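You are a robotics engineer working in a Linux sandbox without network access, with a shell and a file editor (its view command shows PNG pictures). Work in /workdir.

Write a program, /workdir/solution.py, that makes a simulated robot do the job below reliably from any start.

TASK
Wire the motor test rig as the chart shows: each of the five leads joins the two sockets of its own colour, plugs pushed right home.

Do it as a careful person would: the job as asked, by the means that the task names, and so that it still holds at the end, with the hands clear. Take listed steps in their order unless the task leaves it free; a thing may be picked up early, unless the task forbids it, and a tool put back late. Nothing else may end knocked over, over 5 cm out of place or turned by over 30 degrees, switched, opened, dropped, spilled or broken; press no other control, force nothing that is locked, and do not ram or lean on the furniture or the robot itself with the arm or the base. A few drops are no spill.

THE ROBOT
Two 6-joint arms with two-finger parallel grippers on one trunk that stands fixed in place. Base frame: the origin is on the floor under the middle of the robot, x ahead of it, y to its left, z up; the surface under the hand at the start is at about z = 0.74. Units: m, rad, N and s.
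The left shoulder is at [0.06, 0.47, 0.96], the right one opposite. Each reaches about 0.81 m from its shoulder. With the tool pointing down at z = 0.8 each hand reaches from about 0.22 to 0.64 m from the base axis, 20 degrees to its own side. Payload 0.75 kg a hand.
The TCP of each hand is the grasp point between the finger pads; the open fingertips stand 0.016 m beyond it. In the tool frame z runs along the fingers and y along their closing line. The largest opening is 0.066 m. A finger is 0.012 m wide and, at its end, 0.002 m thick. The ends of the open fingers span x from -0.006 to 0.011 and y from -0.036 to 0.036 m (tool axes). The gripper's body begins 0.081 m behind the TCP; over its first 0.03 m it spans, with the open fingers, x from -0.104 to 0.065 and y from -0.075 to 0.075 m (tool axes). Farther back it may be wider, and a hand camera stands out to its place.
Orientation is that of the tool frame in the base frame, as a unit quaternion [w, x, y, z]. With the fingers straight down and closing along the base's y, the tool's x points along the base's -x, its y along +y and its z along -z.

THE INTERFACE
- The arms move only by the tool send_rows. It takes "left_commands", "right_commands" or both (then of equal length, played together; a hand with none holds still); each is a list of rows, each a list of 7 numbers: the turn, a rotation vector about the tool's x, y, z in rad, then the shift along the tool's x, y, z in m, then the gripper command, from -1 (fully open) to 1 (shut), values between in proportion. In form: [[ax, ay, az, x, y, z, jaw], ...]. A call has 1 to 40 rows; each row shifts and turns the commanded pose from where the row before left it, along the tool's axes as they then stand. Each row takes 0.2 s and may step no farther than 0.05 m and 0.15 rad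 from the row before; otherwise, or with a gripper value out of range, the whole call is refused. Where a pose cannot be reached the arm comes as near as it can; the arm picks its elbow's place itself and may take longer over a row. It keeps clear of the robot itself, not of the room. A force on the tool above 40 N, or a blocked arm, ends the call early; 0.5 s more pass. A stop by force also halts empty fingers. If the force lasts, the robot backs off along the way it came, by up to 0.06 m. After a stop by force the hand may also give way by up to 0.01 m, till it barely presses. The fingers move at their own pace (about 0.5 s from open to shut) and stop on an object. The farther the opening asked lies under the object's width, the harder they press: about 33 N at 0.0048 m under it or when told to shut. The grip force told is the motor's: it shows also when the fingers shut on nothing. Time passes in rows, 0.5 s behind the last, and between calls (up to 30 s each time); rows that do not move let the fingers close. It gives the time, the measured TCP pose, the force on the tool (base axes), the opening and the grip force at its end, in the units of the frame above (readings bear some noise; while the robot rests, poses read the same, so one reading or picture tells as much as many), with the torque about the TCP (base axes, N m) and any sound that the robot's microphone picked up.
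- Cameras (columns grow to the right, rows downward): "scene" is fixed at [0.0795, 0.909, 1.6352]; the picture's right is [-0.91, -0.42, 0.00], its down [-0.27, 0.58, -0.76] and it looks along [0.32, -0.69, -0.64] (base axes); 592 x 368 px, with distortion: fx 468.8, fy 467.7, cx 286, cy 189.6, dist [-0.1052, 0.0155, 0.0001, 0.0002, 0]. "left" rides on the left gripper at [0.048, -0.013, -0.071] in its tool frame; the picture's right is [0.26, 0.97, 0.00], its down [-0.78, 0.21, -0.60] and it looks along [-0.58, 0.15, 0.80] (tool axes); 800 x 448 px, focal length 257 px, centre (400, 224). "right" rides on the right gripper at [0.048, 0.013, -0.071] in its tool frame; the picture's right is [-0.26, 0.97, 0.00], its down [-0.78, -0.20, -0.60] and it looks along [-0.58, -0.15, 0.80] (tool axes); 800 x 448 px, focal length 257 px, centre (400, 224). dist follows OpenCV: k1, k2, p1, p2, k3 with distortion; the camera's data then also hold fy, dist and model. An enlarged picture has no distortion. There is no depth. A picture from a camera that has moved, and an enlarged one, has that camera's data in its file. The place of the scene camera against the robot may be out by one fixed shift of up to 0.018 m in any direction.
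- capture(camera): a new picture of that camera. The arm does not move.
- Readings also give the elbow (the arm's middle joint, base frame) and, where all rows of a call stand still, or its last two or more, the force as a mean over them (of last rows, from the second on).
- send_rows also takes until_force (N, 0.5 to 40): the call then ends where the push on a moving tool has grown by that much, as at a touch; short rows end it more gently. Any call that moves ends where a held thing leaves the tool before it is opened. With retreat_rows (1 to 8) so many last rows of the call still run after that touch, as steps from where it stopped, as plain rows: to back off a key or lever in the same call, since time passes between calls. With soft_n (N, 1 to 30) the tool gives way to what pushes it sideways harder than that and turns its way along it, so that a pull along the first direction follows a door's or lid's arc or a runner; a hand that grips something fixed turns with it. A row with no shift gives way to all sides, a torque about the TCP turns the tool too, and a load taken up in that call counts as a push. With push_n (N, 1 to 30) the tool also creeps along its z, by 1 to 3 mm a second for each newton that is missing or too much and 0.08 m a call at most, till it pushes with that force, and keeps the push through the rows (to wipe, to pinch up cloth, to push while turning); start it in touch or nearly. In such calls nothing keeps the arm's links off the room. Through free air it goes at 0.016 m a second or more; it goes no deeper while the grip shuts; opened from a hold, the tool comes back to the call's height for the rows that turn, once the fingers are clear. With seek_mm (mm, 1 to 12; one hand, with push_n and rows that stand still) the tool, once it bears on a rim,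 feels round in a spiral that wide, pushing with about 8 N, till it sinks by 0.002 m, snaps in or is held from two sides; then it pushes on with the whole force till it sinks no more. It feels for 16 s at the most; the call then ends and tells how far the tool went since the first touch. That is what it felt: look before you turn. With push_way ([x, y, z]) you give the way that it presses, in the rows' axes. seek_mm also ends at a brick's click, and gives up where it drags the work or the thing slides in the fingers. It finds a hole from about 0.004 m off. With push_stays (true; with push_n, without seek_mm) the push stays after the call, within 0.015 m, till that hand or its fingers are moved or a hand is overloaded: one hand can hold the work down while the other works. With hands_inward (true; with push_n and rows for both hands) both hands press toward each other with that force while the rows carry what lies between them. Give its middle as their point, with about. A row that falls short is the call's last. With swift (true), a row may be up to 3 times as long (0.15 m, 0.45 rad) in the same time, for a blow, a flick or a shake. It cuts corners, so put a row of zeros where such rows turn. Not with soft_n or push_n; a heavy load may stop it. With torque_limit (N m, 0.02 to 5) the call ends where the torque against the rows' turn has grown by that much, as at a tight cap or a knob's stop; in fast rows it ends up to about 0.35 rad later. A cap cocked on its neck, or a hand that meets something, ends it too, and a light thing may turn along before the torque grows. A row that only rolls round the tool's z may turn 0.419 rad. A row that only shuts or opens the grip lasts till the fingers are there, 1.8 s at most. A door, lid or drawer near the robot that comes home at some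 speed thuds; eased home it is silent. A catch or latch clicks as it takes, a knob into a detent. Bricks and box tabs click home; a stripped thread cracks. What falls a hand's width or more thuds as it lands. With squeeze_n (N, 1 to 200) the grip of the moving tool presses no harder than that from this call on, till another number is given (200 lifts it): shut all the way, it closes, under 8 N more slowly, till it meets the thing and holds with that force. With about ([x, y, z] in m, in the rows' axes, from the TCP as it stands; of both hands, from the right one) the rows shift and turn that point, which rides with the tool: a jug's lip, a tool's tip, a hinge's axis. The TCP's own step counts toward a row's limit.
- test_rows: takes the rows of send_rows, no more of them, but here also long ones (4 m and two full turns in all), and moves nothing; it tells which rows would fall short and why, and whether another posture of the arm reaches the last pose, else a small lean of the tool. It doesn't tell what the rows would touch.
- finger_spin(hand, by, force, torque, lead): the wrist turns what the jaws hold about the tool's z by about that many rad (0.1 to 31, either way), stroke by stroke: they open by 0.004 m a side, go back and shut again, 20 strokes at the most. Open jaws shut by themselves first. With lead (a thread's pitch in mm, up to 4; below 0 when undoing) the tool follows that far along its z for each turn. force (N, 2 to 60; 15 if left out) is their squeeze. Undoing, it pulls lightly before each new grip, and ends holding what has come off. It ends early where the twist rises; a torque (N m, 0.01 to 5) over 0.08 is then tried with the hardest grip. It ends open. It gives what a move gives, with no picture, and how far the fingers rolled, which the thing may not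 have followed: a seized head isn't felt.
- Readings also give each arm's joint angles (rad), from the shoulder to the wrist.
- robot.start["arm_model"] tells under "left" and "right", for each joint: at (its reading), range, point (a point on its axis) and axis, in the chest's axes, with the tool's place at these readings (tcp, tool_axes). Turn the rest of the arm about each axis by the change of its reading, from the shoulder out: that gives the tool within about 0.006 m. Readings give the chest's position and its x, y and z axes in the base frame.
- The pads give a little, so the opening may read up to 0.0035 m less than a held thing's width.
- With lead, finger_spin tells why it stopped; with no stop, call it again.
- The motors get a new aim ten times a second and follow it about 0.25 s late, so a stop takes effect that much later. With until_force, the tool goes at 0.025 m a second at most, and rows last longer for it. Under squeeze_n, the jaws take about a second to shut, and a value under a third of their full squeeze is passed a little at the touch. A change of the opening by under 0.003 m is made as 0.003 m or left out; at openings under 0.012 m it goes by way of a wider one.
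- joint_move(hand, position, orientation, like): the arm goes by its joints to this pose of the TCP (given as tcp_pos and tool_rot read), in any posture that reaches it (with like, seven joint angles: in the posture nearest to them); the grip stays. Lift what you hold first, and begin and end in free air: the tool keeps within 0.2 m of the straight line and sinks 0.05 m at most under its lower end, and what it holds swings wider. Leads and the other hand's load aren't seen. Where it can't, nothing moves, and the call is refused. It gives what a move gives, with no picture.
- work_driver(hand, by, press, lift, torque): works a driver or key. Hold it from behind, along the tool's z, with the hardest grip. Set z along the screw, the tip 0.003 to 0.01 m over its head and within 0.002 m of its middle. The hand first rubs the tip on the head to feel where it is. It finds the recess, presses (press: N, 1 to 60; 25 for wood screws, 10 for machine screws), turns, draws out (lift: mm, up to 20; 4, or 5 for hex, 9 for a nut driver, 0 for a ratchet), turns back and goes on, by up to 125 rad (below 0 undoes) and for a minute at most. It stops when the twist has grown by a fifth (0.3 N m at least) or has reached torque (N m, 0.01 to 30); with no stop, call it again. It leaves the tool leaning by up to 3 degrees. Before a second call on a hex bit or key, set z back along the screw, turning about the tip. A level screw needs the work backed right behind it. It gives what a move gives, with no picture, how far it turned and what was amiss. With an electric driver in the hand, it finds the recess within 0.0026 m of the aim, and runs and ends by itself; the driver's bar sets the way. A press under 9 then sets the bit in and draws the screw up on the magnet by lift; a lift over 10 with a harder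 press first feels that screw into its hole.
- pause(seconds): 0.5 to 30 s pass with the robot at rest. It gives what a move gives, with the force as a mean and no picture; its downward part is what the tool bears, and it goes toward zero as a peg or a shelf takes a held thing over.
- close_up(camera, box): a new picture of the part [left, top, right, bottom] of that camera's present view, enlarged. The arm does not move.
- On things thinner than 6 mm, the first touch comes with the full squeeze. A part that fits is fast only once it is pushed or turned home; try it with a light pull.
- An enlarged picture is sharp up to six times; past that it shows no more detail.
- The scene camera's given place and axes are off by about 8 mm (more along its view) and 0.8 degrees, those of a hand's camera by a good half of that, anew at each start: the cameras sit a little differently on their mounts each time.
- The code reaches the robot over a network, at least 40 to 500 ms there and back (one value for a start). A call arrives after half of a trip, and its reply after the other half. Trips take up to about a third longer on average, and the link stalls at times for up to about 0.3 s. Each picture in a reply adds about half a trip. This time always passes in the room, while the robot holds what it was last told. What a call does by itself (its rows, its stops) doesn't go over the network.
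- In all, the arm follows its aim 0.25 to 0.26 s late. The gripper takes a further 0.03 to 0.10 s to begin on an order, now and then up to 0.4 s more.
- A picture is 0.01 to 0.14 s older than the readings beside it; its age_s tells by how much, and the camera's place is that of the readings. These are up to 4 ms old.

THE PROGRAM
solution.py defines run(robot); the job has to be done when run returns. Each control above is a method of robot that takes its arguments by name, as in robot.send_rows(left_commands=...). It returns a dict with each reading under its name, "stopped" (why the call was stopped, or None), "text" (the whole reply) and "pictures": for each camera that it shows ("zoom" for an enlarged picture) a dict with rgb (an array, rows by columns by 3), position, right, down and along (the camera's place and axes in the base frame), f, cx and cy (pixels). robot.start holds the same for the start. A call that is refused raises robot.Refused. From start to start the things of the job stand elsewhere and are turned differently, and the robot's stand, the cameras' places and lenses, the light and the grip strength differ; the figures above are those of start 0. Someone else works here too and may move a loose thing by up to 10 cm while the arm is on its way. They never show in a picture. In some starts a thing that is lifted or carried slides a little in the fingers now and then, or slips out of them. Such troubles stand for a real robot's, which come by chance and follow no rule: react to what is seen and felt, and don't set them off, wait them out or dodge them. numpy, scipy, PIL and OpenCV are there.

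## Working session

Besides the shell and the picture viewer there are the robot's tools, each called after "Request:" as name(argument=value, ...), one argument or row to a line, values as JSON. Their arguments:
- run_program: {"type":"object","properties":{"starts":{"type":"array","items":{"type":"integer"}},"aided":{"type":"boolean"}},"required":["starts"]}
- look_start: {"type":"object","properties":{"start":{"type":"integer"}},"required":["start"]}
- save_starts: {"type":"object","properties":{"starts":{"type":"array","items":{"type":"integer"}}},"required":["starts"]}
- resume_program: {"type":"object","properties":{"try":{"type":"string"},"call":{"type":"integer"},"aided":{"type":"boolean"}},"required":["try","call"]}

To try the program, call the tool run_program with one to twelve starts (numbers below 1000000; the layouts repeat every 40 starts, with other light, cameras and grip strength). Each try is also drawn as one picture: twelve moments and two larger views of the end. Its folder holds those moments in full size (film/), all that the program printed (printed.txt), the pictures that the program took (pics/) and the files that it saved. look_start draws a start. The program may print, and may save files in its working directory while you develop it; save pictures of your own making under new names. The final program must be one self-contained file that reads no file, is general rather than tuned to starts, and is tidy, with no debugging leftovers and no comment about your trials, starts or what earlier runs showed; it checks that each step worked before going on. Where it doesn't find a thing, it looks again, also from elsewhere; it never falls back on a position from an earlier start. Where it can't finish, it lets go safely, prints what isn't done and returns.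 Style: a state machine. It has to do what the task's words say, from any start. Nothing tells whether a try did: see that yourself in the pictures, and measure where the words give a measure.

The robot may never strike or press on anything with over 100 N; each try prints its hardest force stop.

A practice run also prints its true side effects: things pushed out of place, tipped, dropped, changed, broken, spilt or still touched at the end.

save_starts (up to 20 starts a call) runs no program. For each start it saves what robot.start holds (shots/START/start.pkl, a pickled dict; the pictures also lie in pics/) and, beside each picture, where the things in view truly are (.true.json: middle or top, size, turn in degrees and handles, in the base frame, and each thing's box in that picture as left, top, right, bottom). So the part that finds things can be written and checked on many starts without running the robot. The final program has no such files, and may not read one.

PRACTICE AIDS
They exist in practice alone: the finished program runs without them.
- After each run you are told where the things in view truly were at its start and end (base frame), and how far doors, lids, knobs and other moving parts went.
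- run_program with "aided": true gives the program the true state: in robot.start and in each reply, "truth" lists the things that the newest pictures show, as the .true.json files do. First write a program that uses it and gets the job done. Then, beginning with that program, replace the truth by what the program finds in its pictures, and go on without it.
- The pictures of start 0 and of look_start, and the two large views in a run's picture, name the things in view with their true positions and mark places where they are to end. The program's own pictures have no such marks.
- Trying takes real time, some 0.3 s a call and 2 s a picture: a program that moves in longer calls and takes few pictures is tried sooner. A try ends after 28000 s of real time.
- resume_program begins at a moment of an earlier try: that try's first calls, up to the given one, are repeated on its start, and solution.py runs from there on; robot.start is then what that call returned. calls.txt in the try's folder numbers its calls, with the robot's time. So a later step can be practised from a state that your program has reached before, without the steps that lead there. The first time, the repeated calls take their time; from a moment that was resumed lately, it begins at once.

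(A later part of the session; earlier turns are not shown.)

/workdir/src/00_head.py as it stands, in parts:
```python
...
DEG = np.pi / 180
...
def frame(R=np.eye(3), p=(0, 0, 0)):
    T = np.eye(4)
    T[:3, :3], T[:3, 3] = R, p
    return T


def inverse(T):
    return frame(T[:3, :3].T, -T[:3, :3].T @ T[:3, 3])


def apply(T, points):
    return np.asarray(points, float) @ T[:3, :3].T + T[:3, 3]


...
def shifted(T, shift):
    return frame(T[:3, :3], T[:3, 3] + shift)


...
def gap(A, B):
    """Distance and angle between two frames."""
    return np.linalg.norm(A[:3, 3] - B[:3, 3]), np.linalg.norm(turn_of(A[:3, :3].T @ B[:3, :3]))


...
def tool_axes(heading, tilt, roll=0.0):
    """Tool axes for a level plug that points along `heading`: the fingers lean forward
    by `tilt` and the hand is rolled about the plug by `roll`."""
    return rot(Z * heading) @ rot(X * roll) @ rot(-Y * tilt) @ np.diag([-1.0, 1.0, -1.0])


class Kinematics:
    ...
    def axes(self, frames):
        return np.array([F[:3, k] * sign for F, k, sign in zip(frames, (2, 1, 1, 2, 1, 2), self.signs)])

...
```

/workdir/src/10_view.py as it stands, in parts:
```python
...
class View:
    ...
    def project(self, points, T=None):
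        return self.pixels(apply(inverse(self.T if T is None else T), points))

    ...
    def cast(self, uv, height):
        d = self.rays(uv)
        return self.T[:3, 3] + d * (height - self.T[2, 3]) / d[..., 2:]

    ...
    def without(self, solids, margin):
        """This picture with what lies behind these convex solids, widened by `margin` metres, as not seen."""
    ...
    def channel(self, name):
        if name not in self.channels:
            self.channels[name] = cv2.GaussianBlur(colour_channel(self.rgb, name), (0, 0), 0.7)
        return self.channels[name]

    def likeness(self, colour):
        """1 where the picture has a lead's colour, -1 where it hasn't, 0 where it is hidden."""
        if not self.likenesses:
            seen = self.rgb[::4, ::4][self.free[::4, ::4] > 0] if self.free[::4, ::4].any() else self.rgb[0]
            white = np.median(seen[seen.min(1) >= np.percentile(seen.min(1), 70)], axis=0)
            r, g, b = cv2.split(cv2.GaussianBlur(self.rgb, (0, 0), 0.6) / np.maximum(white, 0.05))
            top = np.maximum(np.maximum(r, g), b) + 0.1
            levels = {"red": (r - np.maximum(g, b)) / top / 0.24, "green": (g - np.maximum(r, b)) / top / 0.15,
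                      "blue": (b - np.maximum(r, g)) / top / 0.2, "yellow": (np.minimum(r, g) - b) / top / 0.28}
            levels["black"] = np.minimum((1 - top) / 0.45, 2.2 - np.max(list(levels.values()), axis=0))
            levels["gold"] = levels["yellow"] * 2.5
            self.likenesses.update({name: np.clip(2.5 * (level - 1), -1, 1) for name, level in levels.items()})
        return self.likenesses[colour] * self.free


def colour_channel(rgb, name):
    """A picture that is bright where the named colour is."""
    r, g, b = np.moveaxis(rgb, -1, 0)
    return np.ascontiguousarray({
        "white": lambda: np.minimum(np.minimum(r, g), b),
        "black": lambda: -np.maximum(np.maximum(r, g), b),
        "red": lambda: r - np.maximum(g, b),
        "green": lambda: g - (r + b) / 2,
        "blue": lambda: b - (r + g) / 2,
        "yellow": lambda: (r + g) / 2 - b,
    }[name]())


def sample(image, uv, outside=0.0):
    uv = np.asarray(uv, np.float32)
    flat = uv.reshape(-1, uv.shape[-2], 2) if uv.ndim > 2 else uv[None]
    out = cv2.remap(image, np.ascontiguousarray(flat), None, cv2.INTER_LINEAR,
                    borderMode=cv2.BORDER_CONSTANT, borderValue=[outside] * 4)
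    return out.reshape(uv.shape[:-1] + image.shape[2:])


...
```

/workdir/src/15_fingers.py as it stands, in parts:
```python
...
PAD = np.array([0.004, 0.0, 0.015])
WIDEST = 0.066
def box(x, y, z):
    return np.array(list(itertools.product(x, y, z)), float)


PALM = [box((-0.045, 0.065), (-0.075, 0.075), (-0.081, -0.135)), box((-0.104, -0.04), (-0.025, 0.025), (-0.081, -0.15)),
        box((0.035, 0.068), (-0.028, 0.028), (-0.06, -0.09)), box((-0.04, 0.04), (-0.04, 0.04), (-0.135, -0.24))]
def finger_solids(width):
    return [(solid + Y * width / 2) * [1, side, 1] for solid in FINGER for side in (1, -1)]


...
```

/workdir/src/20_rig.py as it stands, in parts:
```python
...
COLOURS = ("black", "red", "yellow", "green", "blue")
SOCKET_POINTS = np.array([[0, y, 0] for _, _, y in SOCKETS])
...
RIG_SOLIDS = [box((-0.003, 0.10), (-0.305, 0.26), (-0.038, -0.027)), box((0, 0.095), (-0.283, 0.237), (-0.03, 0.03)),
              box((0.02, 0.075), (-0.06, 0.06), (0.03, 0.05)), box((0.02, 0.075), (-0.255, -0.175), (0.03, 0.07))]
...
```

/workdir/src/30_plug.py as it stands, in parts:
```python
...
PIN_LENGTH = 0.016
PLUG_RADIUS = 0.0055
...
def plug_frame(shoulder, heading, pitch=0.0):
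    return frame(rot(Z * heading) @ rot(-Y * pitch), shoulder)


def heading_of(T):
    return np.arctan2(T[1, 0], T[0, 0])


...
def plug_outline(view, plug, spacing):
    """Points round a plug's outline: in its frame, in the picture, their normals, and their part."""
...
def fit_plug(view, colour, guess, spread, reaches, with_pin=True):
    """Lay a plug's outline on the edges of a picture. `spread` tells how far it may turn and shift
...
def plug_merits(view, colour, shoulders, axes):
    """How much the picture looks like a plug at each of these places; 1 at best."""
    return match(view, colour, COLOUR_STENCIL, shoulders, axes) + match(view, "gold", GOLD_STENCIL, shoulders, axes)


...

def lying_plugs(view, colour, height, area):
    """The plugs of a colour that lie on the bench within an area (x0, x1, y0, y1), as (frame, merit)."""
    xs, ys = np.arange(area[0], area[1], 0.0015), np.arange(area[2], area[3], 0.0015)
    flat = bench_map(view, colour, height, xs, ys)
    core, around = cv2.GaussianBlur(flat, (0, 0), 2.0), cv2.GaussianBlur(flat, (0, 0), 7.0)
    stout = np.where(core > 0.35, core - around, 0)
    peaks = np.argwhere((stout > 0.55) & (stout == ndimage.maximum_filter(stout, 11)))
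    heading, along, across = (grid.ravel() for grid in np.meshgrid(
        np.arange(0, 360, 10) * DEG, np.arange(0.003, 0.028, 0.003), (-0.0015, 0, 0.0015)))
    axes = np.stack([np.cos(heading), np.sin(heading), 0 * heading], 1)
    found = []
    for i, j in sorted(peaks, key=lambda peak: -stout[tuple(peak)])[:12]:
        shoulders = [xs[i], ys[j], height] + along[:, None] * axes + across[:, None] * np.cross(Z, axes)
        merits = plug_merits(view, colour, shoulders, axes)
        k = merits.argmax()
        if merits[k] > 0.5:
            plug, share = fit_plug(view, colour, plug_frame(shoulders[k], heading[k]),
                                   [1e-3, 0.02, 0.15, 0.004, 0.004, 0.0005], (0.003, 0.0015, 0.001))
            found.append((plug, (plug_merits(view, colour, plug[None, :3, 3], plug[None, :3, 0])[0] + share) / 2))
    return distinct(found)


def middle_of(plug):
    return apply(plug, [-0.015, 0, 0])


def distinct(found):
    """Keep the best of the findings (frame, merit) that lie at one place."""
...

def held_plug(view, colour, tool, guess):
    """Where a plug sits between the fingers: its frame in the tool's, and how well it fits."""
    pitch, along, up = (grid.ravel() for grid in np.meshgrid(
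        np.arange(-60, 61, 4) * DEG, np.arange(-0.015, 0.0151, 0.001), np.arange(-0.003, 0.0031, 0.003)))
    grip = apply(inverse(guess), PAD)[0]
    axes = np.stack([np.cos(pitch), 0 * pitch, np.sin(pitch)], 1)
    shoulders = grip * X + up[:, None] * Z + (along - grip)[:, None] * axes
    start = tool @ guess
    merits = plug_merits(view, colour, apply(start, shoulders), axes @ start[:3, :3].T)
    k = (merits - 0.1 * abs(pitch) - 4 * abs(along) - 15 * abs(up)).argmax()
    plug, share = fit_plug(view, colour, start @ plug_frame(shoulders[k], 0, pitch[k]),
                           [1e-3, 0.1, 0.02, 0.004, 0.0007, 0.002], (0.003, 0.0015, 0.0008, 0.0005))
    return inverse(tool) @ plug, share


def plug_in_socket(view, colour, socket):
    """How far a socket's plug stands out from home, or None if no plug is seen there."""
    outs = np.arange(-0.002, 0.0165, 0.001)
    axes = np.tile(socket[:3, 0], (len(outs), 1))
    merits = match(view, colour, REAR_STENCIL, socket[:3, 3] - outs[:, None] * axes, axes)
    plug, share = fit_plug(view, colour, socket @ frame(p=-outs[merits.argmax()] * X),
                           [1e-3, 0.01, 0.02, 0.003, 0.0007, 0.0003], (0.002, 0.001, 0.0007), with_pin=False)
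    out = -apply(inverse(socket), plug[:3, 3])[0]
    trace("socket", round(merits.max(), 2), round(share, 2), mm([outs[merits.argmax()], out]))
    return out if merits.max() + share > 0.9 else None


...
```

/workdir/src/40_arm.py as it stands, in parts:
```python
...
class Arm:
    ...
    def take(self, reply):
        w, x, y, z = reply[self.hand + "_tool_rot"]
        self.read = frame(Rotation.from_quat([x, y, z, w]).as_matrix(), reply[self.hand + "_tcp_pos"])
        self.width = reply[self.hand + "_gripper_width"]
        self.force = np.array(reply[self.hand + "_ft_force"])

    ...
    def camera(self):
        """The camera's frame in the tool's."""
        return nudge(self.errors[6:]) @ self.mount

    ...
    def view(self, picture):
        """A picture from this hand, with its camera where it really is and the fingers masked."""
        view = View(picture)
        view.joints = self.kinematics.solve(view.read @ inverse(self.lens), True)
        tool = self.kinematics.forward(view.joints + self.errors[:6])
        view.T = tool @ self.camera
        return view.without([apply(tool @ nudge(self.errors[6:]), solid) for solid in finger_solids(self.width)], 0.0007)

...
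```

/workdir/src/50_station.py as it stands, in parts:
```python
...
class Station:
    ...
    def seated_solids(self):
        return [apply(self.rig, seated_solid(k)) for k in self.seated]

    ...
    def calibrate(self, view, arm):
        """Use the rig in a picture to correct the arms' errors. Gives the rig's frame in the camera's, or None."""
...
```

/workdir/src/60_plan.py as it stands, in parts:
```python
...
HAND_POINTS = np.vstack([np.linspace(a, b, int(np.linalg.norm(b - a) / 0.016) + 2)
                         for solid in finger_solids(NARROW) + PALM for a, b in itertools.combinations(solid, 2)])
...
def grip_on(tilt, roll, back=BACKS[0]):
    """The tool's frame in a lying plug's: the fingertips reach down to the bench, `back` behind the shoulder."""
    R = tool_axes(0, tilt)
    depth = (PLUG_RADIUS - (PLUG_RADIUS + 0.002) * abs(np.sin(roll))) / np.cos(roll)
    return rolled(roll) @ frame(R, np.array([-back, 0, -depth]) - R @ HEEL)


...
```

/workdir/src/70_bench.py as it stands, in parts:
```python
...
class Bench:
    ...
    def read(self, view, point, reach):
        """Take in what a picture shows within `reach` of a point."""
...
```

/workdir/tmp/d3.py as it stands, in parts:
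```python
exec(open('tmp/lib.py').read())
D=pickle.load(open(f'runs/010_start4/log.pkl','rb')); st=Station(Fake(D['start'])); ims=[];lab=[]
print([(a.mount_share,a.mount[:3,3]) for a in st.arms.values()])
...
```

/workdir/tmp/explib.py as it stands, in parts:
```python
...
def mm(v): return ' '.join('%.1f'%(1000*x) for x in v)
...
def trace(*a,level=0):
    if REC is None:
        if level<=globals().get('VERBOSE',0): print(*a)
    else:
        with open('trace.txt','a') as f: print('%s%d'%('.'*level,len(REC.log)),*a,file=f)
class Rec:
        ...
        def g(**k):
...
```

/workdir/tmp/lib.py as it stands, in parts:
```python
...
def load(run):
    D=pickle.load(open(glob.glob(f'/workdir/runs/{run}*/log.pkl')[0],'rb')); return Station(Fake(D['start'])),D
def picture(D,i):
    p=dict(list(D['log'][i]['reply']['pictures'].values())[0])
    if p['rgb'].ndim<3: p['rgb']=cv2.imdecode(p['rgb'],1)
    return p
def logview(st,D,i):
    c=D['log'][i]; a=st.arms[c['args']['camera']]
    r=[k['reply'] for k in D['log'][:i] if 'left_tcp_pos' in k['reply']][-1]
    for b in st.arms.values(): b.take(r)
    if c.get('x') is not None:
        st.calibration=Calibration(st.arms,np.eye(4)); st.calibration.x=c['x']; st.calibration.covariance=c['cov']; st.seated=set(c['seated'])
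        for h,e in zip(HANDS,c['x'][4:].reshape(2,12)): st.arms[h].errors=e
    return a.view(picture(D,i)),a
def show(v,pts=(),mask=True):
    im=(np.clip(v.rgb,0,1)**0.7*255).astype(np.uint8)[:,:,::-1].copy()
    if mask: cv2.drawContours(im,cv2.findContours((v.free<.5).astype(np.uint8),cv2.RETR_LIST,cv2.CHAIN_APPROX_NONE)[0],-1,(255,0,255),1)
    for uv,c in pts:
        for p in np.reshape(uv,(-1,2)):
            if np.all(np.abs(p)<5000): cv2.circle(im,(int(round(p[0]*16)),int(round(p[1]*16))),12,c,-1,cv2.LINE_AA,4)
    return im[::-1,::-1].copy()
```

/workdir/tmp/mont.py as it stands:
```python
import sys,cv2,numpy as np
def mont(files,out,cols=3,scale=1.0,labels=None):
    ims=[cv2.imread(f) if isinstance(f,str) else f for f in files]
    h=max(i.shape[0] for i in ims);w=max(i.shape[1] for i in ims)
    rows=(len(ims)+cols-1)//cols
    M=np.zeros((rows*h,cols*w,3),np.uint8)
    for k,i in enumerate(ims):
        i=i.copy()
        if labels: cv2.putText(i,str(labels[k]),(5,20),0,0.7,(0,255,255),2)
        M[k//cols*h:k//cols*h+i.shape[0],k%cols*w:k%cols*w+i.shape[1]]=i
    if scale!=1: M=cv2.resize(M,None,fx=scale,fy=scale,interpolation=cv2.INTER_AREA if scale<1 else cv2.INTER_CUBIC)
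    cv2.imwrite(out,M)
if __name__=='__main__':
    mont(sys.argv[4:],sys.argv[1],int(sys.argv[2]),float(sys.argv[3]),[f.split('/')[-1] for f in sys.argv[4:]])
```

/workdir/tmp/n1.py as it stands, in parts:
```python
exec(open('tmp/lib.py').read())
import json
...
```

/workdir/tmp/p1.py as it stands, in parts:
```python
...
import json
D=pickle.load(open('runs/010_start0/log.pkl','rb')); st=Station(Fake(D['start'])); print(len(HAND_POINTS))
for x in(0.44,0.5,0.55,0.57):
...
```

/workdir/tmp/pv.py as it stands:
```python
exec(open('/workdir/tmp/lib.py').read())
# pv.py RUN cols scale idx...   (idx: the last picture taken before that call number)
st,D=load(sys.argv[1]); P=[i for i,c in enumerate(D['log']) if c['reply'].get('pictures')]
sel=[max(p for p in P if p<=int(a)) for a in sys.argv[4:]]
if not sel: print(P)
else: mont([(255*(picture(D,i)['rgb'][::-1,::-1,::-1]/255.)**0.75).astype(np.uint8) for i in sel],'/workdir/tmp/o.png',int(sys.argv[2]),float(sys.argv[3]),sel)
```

```bash
cd /workdir; cat > tmp/n2.py <<'E'
exec(open('tmp/lib.py').read())
from scipy.optimize import minimize
G=pickle.load(open('runs/014_start4/guard.pkl','rb'))
D=[g for g in G if g[5]]; y=np.array([g[5] for g in D]); Rs=np.array([tool_axes(g[2]*DEG,g[3]*DEG,g[4]*DEG) for g in D]); zs=np.array([g[1] for g in D])
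def edges(S): return np.vstack([np.linspace(a,b,14) for s in S for a,b in itertools.combinations(s,2)])
def minx(pts,wall,top,slope):
    P=np.einsum('nij,pj->npi',Rs,pts); up=np.maximum(P[...,2]+zs[:,None]-top,0)
    return np.max(wall-slope*up-P[...,0],1)
pts=edges(finger_solids(WIDEST)+PALM)
for name,pts in (('open',edges(finger_solids(WIDEST)+PALM)),('narrow',HAND_POINTS)):
  for top in(0.8,0.81,0.82,0.83,0.84,0.85,0.86):
    for slope in(1,2,5):
        e=y-minx(pts,0,top,slope); 
        if e.std()<0.016: print(name,top,slope,np.median(e).round(4),e.std().round(4),e.min().round(3),e.max().round(3))
def model(p):
    w,top,sl,fy,px0,px1,py,pz0,pz1,cx,cz=p
    return minx(edges([box((-0.001,0.009),(-fy,fy),(0.015,-0.02)),box((px0,px1),(-py,py),(pz0,pz1)),box((0.0,cx),(-0.025,0.025),(cz,-0.12))]),w,top,sl)
p0=np.array([0.17,0.83,3,0.035,-0.03,0.03,0.075,-0.07,-0.11,0.068,-0.06]); sc=np.array([.01,.01,1,.01,.01,.01,.01,.01,.01,.01,.01])
r=least_squares(lambda x:np.r_[(model(p0+x*sc)-y)/0.003,x*0.2],np.zeros(11),diff_step=0.05,loss='soft_l1')
p=p0+r.x*sc; e=y-model(p); print(p.round(3),e.std(),e.min(),e.max())
print([(g[1:5],round(v*1000)) for g,v in zip(D,e) if abs(v)>0.007])
E
python3 tmp/n2.py
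```

```text
open 0.81 1 0.1679 0.0156 0.12 0.193
open 0.82 1 0.1648 0.0158 0.117 0.183
open 0.83 2 0.1641 0.0158 0.116 0.179
[ 0.176  0.825  0.897  0.031 -0.028  0.016  0.068 -0.065 -0.111  0.05  -0.07 ] 0.008968080427957593 -0.03147975697092123 0.05208076041446785
[((0.752, 0, 12, -15), 7), ((0.752, 0, 12, 0), 9), ((0.752, 0, 12, 15), 7), ((0.752, 0, 30, 0), -8), ((0.752, 0, 30, 15), -11), ((0.752, 0, 30, 30), -11), ((0.752, -30, 12, 30), -11), ((0.752, -30, 30, 0), -11), ((0.752, -30, 30, 15), -17), ((0.752, -30, 30, 30), -10), ((0.752, -30, 30, 45), 18), ((0.752, -60, 12, -30), 8), ((0.752, -60, 12, 30), -8), ((0.752, -60, 30, 45), 17), ((0.752, -90, 30, 30), -7), ((0.752, -120, 12, 45), 15), ((0.752, -120, 30, 45), 15), ((0.752, -150, 12, 0), -8), ((0.752, -150, 12, 15), -8), ((0.752, -150, 12, 45), 52), ((0.752, -150, 30, 45), 41), ((0.752, 60, 30, -45), 17), ((0.752, 90, 12, 15), -8), ((0.752, 90, 30, -30), -7), ((0.752, 120, 12, -45), 17), ((0.752, 120, 12, -30), -8), ((0.752, 120, 30, -45), 15), ((0.79, 0, 12, -30), -28), ((0.79, 0, 12, 0), -12), ((0.79, 0, 12, 30), -16), ((0.79, 0, 30, 0), 14), ((0.79, -30, 12, 0), 8), ((0.79, -30, 30, -30), 12), ((0.79, -60, 12, 0), 12), ((0.79, -60, 30, -30), 10), ((0.79, -90, 12, 0), 8), ((0.79, -120, 12, 0), 16), ((0.79, -120, 30, 0), 15), ((0.79, -150, 12, 0), 16), ((0.83, 0, 30, 0), -31), ((0.83, 0, 30, 30), -12), ((0.83, -30, 30, -30), -14), ((0.83, -30, 30, 0), -13), ((0.83, -60, 12, 0), 7), ((0.83, -90, 12, 0), 7), ((0.83, -90, 30, 0), 9)]
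```

```bash
cd /workdir; cat >> tmp/n2.py <<'E'
print('---')
keep=np.array([abs(g[4])<=30 for g in D])
def model(p):
    w,top,w2,px0,px1,py,pz0,pz1,cx,cy,cz,wr,fy=p
    pts=edges(finger_solids(fy)+[box((px0,px1),(-py,py),(pz0,pz1)),box((0.0,cx),(-cy,cy),(cz,-0.1)),box((-wr,wr),(-wr,wr),(-0.1,-0.2))])
    P=np.einsum('nij,pj->npi',Rs,pts); up=np.maximum(P[...,2]+zs[:,None]-top,0)
    return np.max(np.maximum(w-4*up,w2)-P[...,0],1)
p0=np.array([0.175,0.83,0.12,-0.03,0.03,0.072,-0.075,-0.11,0.065,0.025,-0.06,0.03,0.066]); best=None
rng=np.random.default_rng(0)
for t in range(6):
    r=least_squares(lambda x:np.r_[(model(p0+(x-1)*0.01)-y)[keep]/0.003,(x-1)*0.2],1+rng.normal(0,.4,13),diff_step=0.03,loss='soft_l1')
    if best is None or r.cost<best.cost: best=r
p=p0+(best.x-1)*0.01; e=(y-model(p)); print(p.round(3),e[keep].std(),e[keep].min(),e[keep].max())
print([(g[1:5],round(v*1000)) for g,v in zip(D,e) if abs(v)>0.006])
E
python3 tmp/n2.py | sed -n '/---/,$p'
```

```text
---
[ 0.172  0.832  0.085 -0.02   0.014  0.074 -0.078 -0.098  0.06   0.012 -0.077  0.003  0.064] 0.0025729102219316504 -0.008690398953986128 0.007436917904578122
[((0.752, 0, 30, -45), 12), ((0.752, 0, 30, 45), 8), ((0.752, -30, 30, 30), 6), ((0.752, -30, 30, 45), 36), ((0.752, -60, 12, 45), 15), ((0.752, -60, 30, 45), 28), ((0.752, -120, 12, 45), 27), ((0.752, -120, 30, 45), 25), ((0.752, -150, 12, -45), 6), ((0.752, -150, 12, 45), 64), ((0.752, -150, 30, 45), 48), ((0.752, 60, 12, -45), 11), ((0.752, 60, 30, -45), 28), ((0.752, 90, 12, -45), 12), ((0.752, 90, 30, -45), 9), ((0.752, 120, 12, -45), 29), ((0.752, 120, 30, -45), 25), ((0.79, 0, 12, -30), -9), ((0.79, -120, 12, 0), 7), ((0.79, -120, 30, 0), 7), ((0.83, -30, 30, 30), -7)]
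```

```bash
cd /workdir; cp -r src tmp/src_v1; grep -h -A6 '"blue plug"' shots/0/pics/*scene*.true.json | head -5 | cut -c1-400; python3 - <<'E'
import json,glob
T=json.load(open(glob.glob('/workdir/shots/0/pics/*scene*.true.json')[0]))
T=T if isinstance(T,list) else T.get('things',T)
for t in T[:3]: print(t)
E
cat > tmp/h0.py <<'E'
# data set of in-hand pictures at the socket, with the pose at which the plug ended home
exec(open('/workdir/tmp/lib.py').read())
import re
def cases(run):
    st,D=load(run); out=[]; cur=None
    for l in open(glob.glob(f'runs/{run}*/trace.txt')[0]):
        if l[0]=='.': continue
        w=l.split(); n=int(w[0])
        if w[1]=='take': cur=dict(colour=w[2],k=int(w[6]),tilt=int(w[8])*DEG,lines=[])
        elif w[1]=='grip':
            i=w.index('off'); cur.update(back=int(w[2])/1000,dz=float(w[i+3])/1000,grip=n-1)
        elif w[1]=='line': cur['lines'].append(n-1)
        elif w[1]=='in' and cur['lines'] and 'end' not in cur: cur['in']=n-1
        elif w[1]=='push' and 'snap' in w and 'in' in cur and 'end' not in cur:
            cur['end']=n-1; cur['direct']=n-cur['in']<14; out.append(cur)
    return st,D,out
def tool_at(st,D,i,a):
    a.take(D['log'][i]['reply']); return a.pose
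if __name__=='__main__':
    for run in('010_start0','010_start4','011_start0','011_start4'):
        try: st,D,C=cases(run); print(run,[(c['colour'],c['lines'],c['direct']) for c in C])
        except Exception as e: print(run,repr(e))
E
python3 tmp/h0.py; python3 tmp/pv.py 011_start0 2 1.0 137 144 421 428
```

```text
{"time_s": 0.0, "things": [{"name": "blue lead", "centre": [0.299, 0.099, 0.742], "corners": [[0.287, 0.242, 0.745], [0.312, -0.045, 0.745], [0.312, -0.045, 0.745], [0.287, 0.242, 0.745]], "top_z": 0.745, "box": [327, 202, 356, 276]}, {"name": "blue plug", "centre": [0.285, 0.267, 0.745], "size": [0.011, 0.011, 0.054], "yaw": 6.0, "tilt": 90, "foot_top_z": [0.74, 0.751], "box": [320, 276, 328, 295
{'name': 'blue lead', 'centre': [0.299, 0.099, 0.742], 'corners': [[0.287, 0.242, 0.745], [0.312, -0.045, 0.745], [0.312, -0.045, 0.745], [0.287, 0.242, 0.745]], 'top_z': 0.745, 'box': [327, 202, 356, 276]}
{'name': 'blue plug', 'centre': [0.285, 0.267, 0.745], 'size': [0.011, 0.011, 0.054], 'yaw': 6.0, 'tilt': 90, 'foot_top_z': [0.74, 0.751], 'box': [320, 276, 328, 295]}
{'name': 'blue plug', 'centre': [0.314, -0.07, 0.745], 'size': [0.011, 0.011, 0.054], 'yaw': 5.0, 'tilt': 90, 'foot_top_z': [0.74, 0.751], 'box': [354, 190, 361, 202]}
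010_start0 IndexError('list index out of range')
010_start4 IndexError('list index out of range')
011_start0 ValueError("invalid literal for int() with base 10: '->'")
011_start4 ValueError("invalid literal for int() with base 10: '->'")
```

View /workdir/tmp/o.png

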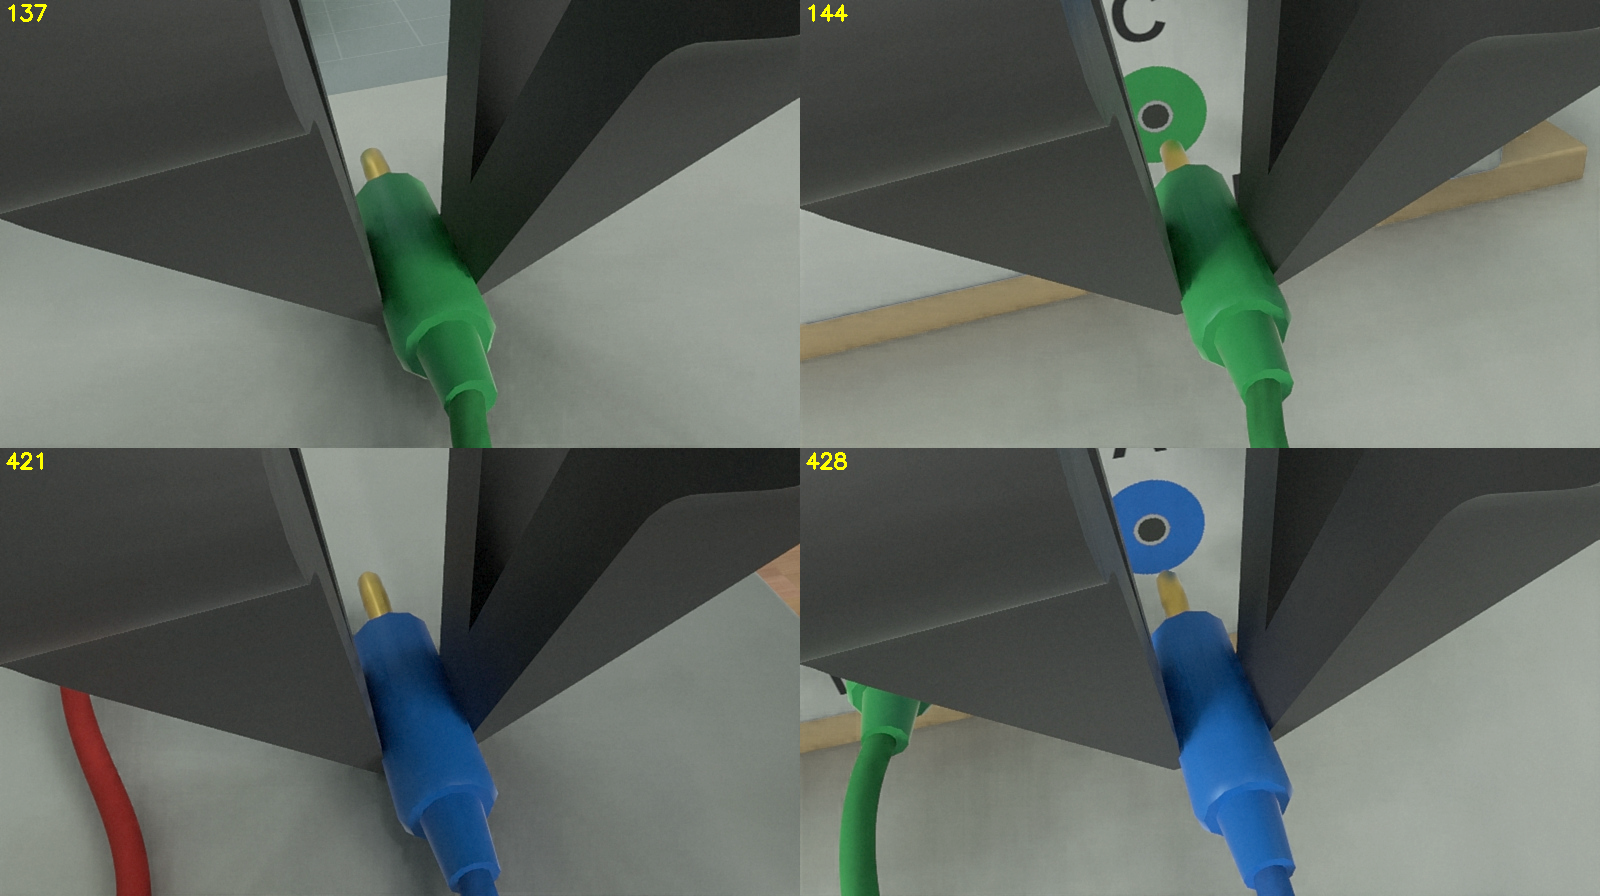

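```bash
cd /workdir; sed -i "s/k=int(w\[6\]),tilt=int(w\[8\])\*DEG/k=int(w[7]),tilt=int(w[9])*DEG/" tmp/h0.py
python3 - <<'E'
import re
s=open('/workdir/src/30_plug.py').read()
a=s.index('def held_plug'); b=s.index('def plug_in_socket')
s=s[:a]+'''def outline_merits(view, colour, plug, shifts):
    """How well the picture's edges follow a plug's outline, with the plug moved by each of these shifts."""
    scale = view.scale(plug[:3, 3])
    model, _, normal, part = plug_outline(view, plug, 0.0008 * scale)
    uv, side = view.project(apply(plug, model) + shifts[:, None]), normal * max(1.0, 0.0005 * scale)
    falls = [sample(view.channel(name), uv - side) - sample(view.channel(name), uv + side) for name in (colour, "yellow")]
    shown = sample(view.free, uv - side) * sample(view.free, uv + side)
    return (shown * (np.tanh(np.maximum(np.where(part < 2, *falls), 0) / 0.08) - 0.4)).sum(1) / 50


def held_plug(view, colour, tool, guess):
    """Where a plug sits between the fingers: its frame in the tool's, and how well it fits.
    It may have slid along the pads, or turned between them."""
    grip = apply(inverse(guess), PAD)[0] * X
    slides = box(np.arange(-0.012, 0.0121, 0.0008), [0], np.arange(-0.004, 0.0041, 0.001))
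    doubt = 0.02 * np.log1p((slides[:, 0] / 0.002) ** 2) + 0.03 * np.log1p((slides[:, 2] / 0.001) ** 2)
    best = (-1, None)
    for pitch in np.r_[-60:-15:3, -15:15:1.5, 15:61:3] * DEG:
        plug = tool @ guess @ frame(p=grip) @ plug_frame(0 * X, 0, pitch) @ frame(p=-grip)
        shifts = slides @ plug[:3, :3].T
        merits = outline_merits(view, colour, plug, shifts) - doubt - 0.02 * np.log1p((pitch / 0.05) ** 2)
        best = max(best, (merits.max(), shifted(plug, shifts[merits.argmax()])), key=lambda choice: choice[0])
    plug, share = fit_plug(view, colour, best[1], [1e-3, 0.02, 0.015, 0.001, 0.0005, 0.0007], (0.001, 0.0007, 0.0005))
    trace("   merit", round(best[0], 2), level=1)
    return inverse(tool) @ plug, share


'''+s[b:]
open('/workdir/src/30_plug.py','w').write(s)
E
cat > tmp/h1.py <<'E'
exec(open('/workdir/tmp/h0.py').read().split("if __name__")[0])
new=held_plug
old_ns=dict(globals()); exec(open('tmp/src_v1/30_plug.py').read(),old_ns); old=old_ns['held_plug']
ims=[]; E=[]
for run in sys.argv[1:]:
    st,D,C=cases(run)
    for c in C:
        nominal=inverse(shifted(grip_on(c['tilt'],0,c['back']),c['dz']*Z))
        for i in c['lines']:
            v0,a=logview(st,D,i-1); seen=st.calibrate(v0,a)
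            v,a=logview(st,D,i); tool=a.pose
            sock=tool@a.camera@seen@frame(p=SOCKET_POINTS[c['k']]) if seen is not None else None
            row=[]
            for f in(old,new):
                t=time.time(); H,sh=f(v,c['colour'],tool,nominal); Dn=inverse(nominal)@H
                s='%s p%3.0f sh %.2f'%(mm(Dn[:3,3]),np.arcsin(Dn[2,0])/DEG,sh)
                if i==c['lines'][-1] and sock is not None:
                    e=[apply(inverse(sock)@tool_at(st,D,j,a)@H,PIN_LENGTH*X) for j in(c['in'],c['end'])]
                    s+=' in %s end %s'%(mm(e[0][1:]),mm(e[1])); 
                    if f is new and c['direct']: E.append(np.r_[e[0][1:],e[1]])
                row.append(s)
            print(run[-1],i,c['colour'][:3],round(c['tilt']/DEG),' || '.join(row))
            ims.append(show(v,[(plug_outline(v,tool@H,5)[1],(0,0,255))],False)[:,200:600])
E=np.array(E); print(mm(E.mean(0)),'|',mm(E.std(0)),'t',time.time()-t)
mont(ims,'tmp/o.png',7,0.5)
E
python3 tmp/h1.py 011_start0 011_start4 | grep -v sight
```

```text
0 64 bla 30 -2.2 -0.4 -0.3 p -2 sh 0.87 in -1.2 0.9 end 15.2 -1.4 2.4 || -1.9 -0.3 -0.5 p -1 sh 0.85 in -1.1 0.7 end 15.5 -1.3 2.2
0 103 bla 20 -0.8 0.2 1.1 p -1 sh 0.87 in -0.1 1.3 end 16.1 -0.5 1.7 || -0.6 0.3 0.7 p -1 sh 0.88 in 0.0 0.8 end 16.3 -0.3 1.2
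0 144 gre 25 -1.2 -0.7 0.0 p -1 sh 0.83 || -1.5 -0.7 0.2 p -1 sh 0.86
0 159 gre 25 -0.9 -0.3 -0.0 p -1 sh 0.86 in -0.1 1.1 end 14.4 -0.0 1.5 || -0.9 -0.3 -0.0 p -1 sh 0.87 in -0.1 1.2 end 14.4 -0.0 1.5
0 195 gre 35 8.0 0.0 0.0 p -0 sh 0.00 || -0.1 -0.3 1.2 p -2 sh 0.55
0 219 gre 35 0.0 0.1 3.0 p -3 sh 0.26 || -0.6 -0.0 2.3 p  0 sh 0.55
0 234 gre 35 7.3 -0.9 1.9 p  4 sh 0.25 || -0.5 -0.5 4.3 p  5 sh 0.50
0 251 gre 35 1.4 0.1 4.3 p  1 sh 0.26 || 0.4 -0.2 3.7 p  5 sh 0.55
0 273 gre 35 2.1 -0.1 1.5 p  2 sh 0.27 || 0.4 0.1 2.2 p  2 sh 0.52
0 288 gre 35 -0.3 0.5 3.7 p -3 sh 0.31 in -0.1 1.3 end 13.4 -0.7 2.5 || 1.3 -0.2 2.0 p  2 sh 0.55 in -0.0 0.9 end 15.1 -0.7 2.2
0 323 yel 20 -1.0 -0.2 0.1 p -2 sh 0.89 in 0.3 0.7 end 15.3 -0.1 2.5 || -0.4 -0.2 -0.1 p -1 sh 0.85 in 0.3 0.9 end 15.8 -0.1 2.7
0 384 yel 25 -1.9 -0.6 -1.4 p -9 sh 0.88 || -1.7 -0.5 -1.5 p -9 sh 0.91
0 390 yel 25 -2.2 -0.3 -1.4 p -9 sh 0.88 in -1.7 -0.1 end 17.6 -0.6 2.2 || -1.9 -0.3 -1.6 p -9 sh 0.91 in -1.7 -0.1 end 18.0 -0.6 2.2
0 428 blu 15 -1.2 -0.3 0.6 p -1 sh 0.89 in 0.2 1.2 end 14.6 0.1 1.6 || -1.0 -0.3 0.4 p -1 sh 0.89 in 0.2 1.1 end 14.8 0.1 1.5
0 478 blu 20 -1.3 0.4 2.7 p -3 sh 0.87 in -0.9 -0.8 end 9.8 0.6 3.7 || -1.1 0.2 3.3 p -1 sh 0.89 in -0.9 0.3 end 9.9 0.6 4.8
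0 538 red 15 -1.5 0.4 1.1 p -1 sh 0.87 || -1.4 0.3 1.2 p -0 sh 0.90
0 581 red 25 -1.4 0.0 1.6 p  1 sh 0.89 in -0.3 1.4 end 14.6 -0.5 1.6 || -1.5 0.1 1.4 p  0 sh 0.85 in -0.3 1.1 end 14.5 -0.4 1.3
4 66 yel 20 0.5 1.1 5.4 p 22 sh 0.25 in 0.1 13.8 end 17.4 2.3 13.5 || -1.2 0.5 -1.2 p -3 sh 0.83 in -0.1 0.7 end 17.9 0.3 0.4
4 121 yel 25 -1.3 -0.6 0.2 p  1 sh 0.56 || -1.7 -0.6 0.3 p -0 sh 0.76
4 136 yel 25 -2.0 0.0 4.4 p 10 sh 0.42 || -2.3 -0.6 0.9 p  1 sh 0.72
4 142 yel 25 -1.4 -0.9 0.7 p  1 sh 0.75 in -0.2 1.2 end 9.3 -0.4 2.0 || -1.5 -0.4 0.9 p  1 sh 0.69 in 0.4 1.5 end 9.2 0.2 2.3
4 201 bla 20 0.9 0.3 0.0 p -1 sh 0.89 in 0.1 0.5 end 15.8 -0.2 0.5 || 0.3 0.2 0.4 p -2 sh 0.89 in 0.1 0.7 end 15.2 -0.2 0.7
4 235 bla 15 -1.9 0.6 -0.6 p -2 sh 0.83 in 0.2 0.3 end 16.2 0.6 0.4 || -2.2 0.6 -0.3 p -2 sh 0.85 in 0.2 0.4 end 15.9 0.6 0.6
4 269 gre 25 -0.1 0.3 -0.3 p -1 sh 0.62 in 0.1 0.5 end 15.2 0.3 1.0 || -0.1 0.3 -0.3 p -1 sh 0.64 in 0.1 0.5 end 15.3 0.3 1.1
4 305 gre 25 -1.2 -0.7 0.7 p -1 sh 0.81 in 0.0 0.6 end 15.2 0.4 0.6 || -1.1 -0.7 0.6 p -1 sh 0.76 in 0.1 0.6 end 15.3 0.4 0.6
-0.2 0.7 15.5 -0.2 1.5 | 0.6 0.3 0.9 0.5 0.7 t 0.1265857219696045
```

View /workdir/tmp/o.png

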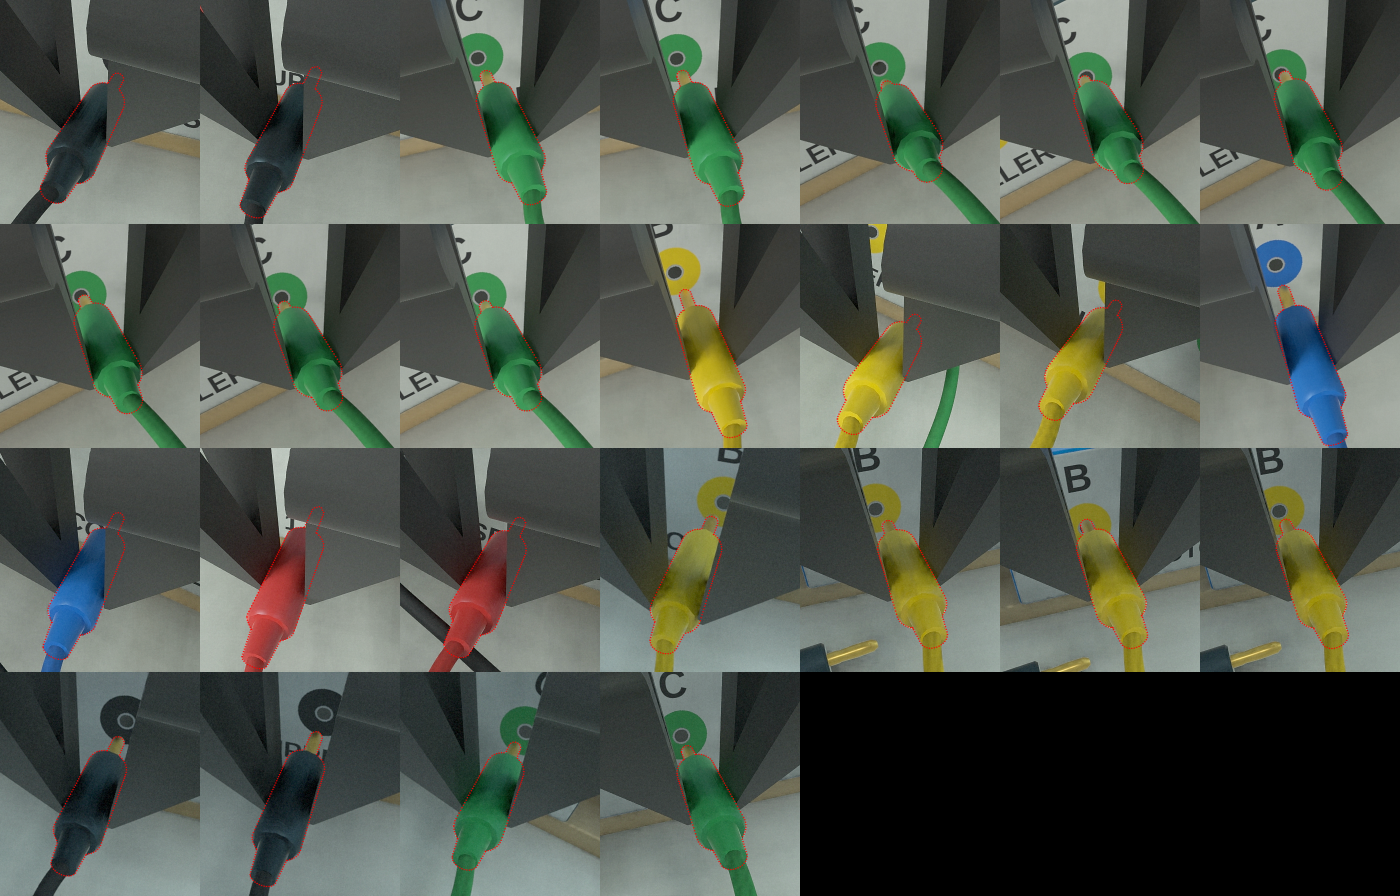

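```bash
cd /workdir; python3 - <<'E'
s=open('/workdir/src/10_view.py').read()
old=s[s.index('            levels["gold"]'):s.index('def colour_channel')]
new='''            levels["gold"] = levels["yellow"] * 2.5
            likenesses = {name: np.clip(2.5 * (level - 1), -1, 1) for name, level in levels.items()}
            leads = np.max([likenesses[name] for name in COLOURS], axis=0)
            covered = cv2.dilate((leads > 0).astype(np.uint8), np.ones((3, 3))) > 0
            for name, likeness in likenesses.items():
                self.likenesses[name] = np.where(covered, np.maximum(likeness, -0.3), likeness)
        return self.likenesses[colour] * self.free


'''
s=s.replace(old,new).replace('''"""1 where the picture has a lead's colour, -1 where it hasn't, 0 where it is hidden."""''','''"""1 where the picture has a lead's colour, -1 where it hasn't, near 0 where something hides it."""''')
open('/workdir/src/10_view.py','w').write(s)
s=open('/workdir/src/30_plug.py').read()
old=s[s.index('        k = merits.argmax()\n        if merits[k] > 0.5'):s.index('    return distinct(found)')]
new='''        ahead = axes @ axes[merits.argmax()] > 0
        for k in (np.where(ahead, merits, -1).argmax(), np.where(ahead, -1, merits).argmax()):
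            if merits[k] > max(0.45, merits.max() - 0.15):
                found.append(fit_lying(view, colour, plug_frame(shoulders[k], heading[k])))
'''
s=s.replace(old,new)
s=s.replace('''def lying_plugs(''','''def fit_lying(view, colour, guess):
    """The plug that lies on the bench near a guess: its frame, and how sure it is."""
    slides, best = box(np.arange(-0.006, 0.0061, 0.001), np.arange(-0.002, 0.0021, 0.001), [0]), (-1, None)
    for turn in np.arange(-9, 10, 3) * DEG:
        plug = guess @ frame(p=-0.015 * X) @ plug_frame(0 * X, turn) @ frame(p=0.015 * X)
        shifts = slides @ plug[:3, :3].T
        merits = outline_merits(view, colour, plug, shifts)
        best = max(best, (merits.max(), shifted(plug, shifts[merits.argmax()])), key=lambda choice: choice[0])
    plug, share = fit_plug(view, colour, best[1], [1e-3, 0.02, 0.1, 0.003, 0.003, 0.0005], (0.0015, 0.001))
    return plug, (plug_merits(view, colour, plug[None, :3, 3], plug[None, :3, 0])[0] + share) / 2


def lying_plugs(''')
s=s.replace("plug_outline(view, plug, 0.0008 * scale)","plug_outline(view, plug, max(1.0, 0.0008 * scale))")
open('/workdir/src/30_plug.py','w').write(s)
E
cat > tmp/h2.py <<'E'
exec(open('/workdir/tmp/lib.py').read())
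O={}
exec(''.join(open(f).read() for f in sorted(glob.glob('tmp/src_v1/[0-7]*.py')))+'\ndef trace(*a,**k):pass',O)
for run in sys.argv[1:]:
    st,D=load(run); T=[l.lstrip('.').split() for l in open(glob.glob(f'runs/{run}*/trace.txt')[0])]
    P=sorted({int(w[0])-1 for w in T if w[1] in('saw','gone')}); tt=0; same=0; M=[]
    for i in P:
        v,a=logview(st,D,i); v=v.without([apply(st.rig,s) for s in RIG_SOLIDS]+st.seated_solids(),0.0)
        vo=O['View'](picture(D,i)); vo.T,vo.free=v.T,v.free
        p=v.cast(np.array([400.,224.]),st.table) if 0 else v.cast(np.array([v.width/2,v.height/2]),st.table); r=0.17 if v.T[2,3]>0.9 else 0.06
        area=(p[0]-r,p[0]+r,p[1]-r,p[1]+r)
        for c in COLOURS:
            t=time.time(); n=lying_plugs(v,c,st.table+PLUG_RADIUS,area); tt+=time.time()-t; o=O['lying_plugs'](vo,c,st.table+PLUG_RADIUS,area)
            f=lambda L:[('%.0f %.0f %.0f'%(*(middle_of(q)[:2]*1000),heading_of(q)/DEG),round(float(m),2)) for q,m in L if m>0.6]
            no,oo=[[q for q,m in L if m>0.68] for L in(n,o)]
            if len(no)==len(oo) and all(min(gap(q,w)[0] for w in oo)<0.002 for q in no): same+=len(no); M+=[m for q,m in n if m>.68]
            else: print(run[-1],i,c,'old',f(o),'new',f(n))
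    print(run,len(P),'same',same,np.percentile(M,[0,10,50]).round(2),'t',tt)
E
python3 tmp/h2.py 011_start0 011_start4 | cut -c1-170 | head -70
```

```text
0 39 yellow old [('468 -111 99', 0.74)] new [('468 -110 -79', 0.94)]
0 125 green old [] new [('424 60 93', 0.71)]
0 349 yellow old [('413 167 -104', 0.7)] new [('413 165 73', 0.84)]
0 360 yellow old [('414 170 -108', 0.62)] new [('413 165 73', 0.84)]
0 366 yellow old [('414 169 -105', 0.64)] new [('412 165 73', 0.82)]
011_start0 43 same 53 [0.72 0.81 0.95] t 3.8241348266601562
4 41 yellow old [('414 125 -100', 0.71)] new [('416 131 76', 0.81)]
4 43 yellow old [('371 -188 80', 0.71)] new [('371 -194 -96', 0.84)]
011_start4 64 same 98 [0.75 0.9  0.97] t 4.942065954208374
```

```bash
cd /workdir; grep -E '^\.?(83|86|88|91) ' runs/011_start0/trace.txt | cut -c1-150; python3 tmp/pv.py 011_start0 3 0.6 85 90 125
```

```text
.83   saw black 383.2 381.8 82 0.88
.83   saw yellow 405.8 214.7 101 0.75
.83 CHOOSE
.83 TAKE
83 take black 383.2 381.8 82 -> 1 left 20 0  [0.13 0.13 0.13 0.12]
.86   saw black 382.3 378.6 83 0.61
86 gone
.86 CHOOSE
86 search black
.88   saw black 383.6 382.1 82 0.9
.88 CHOOSE
.88 TAKE
88 take black 383.6 382.1 82 -> 1 left 20 0  [0.12 0.12 0.12 0.11]
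.91   saw black 382.5 381.8 82 0.79
```

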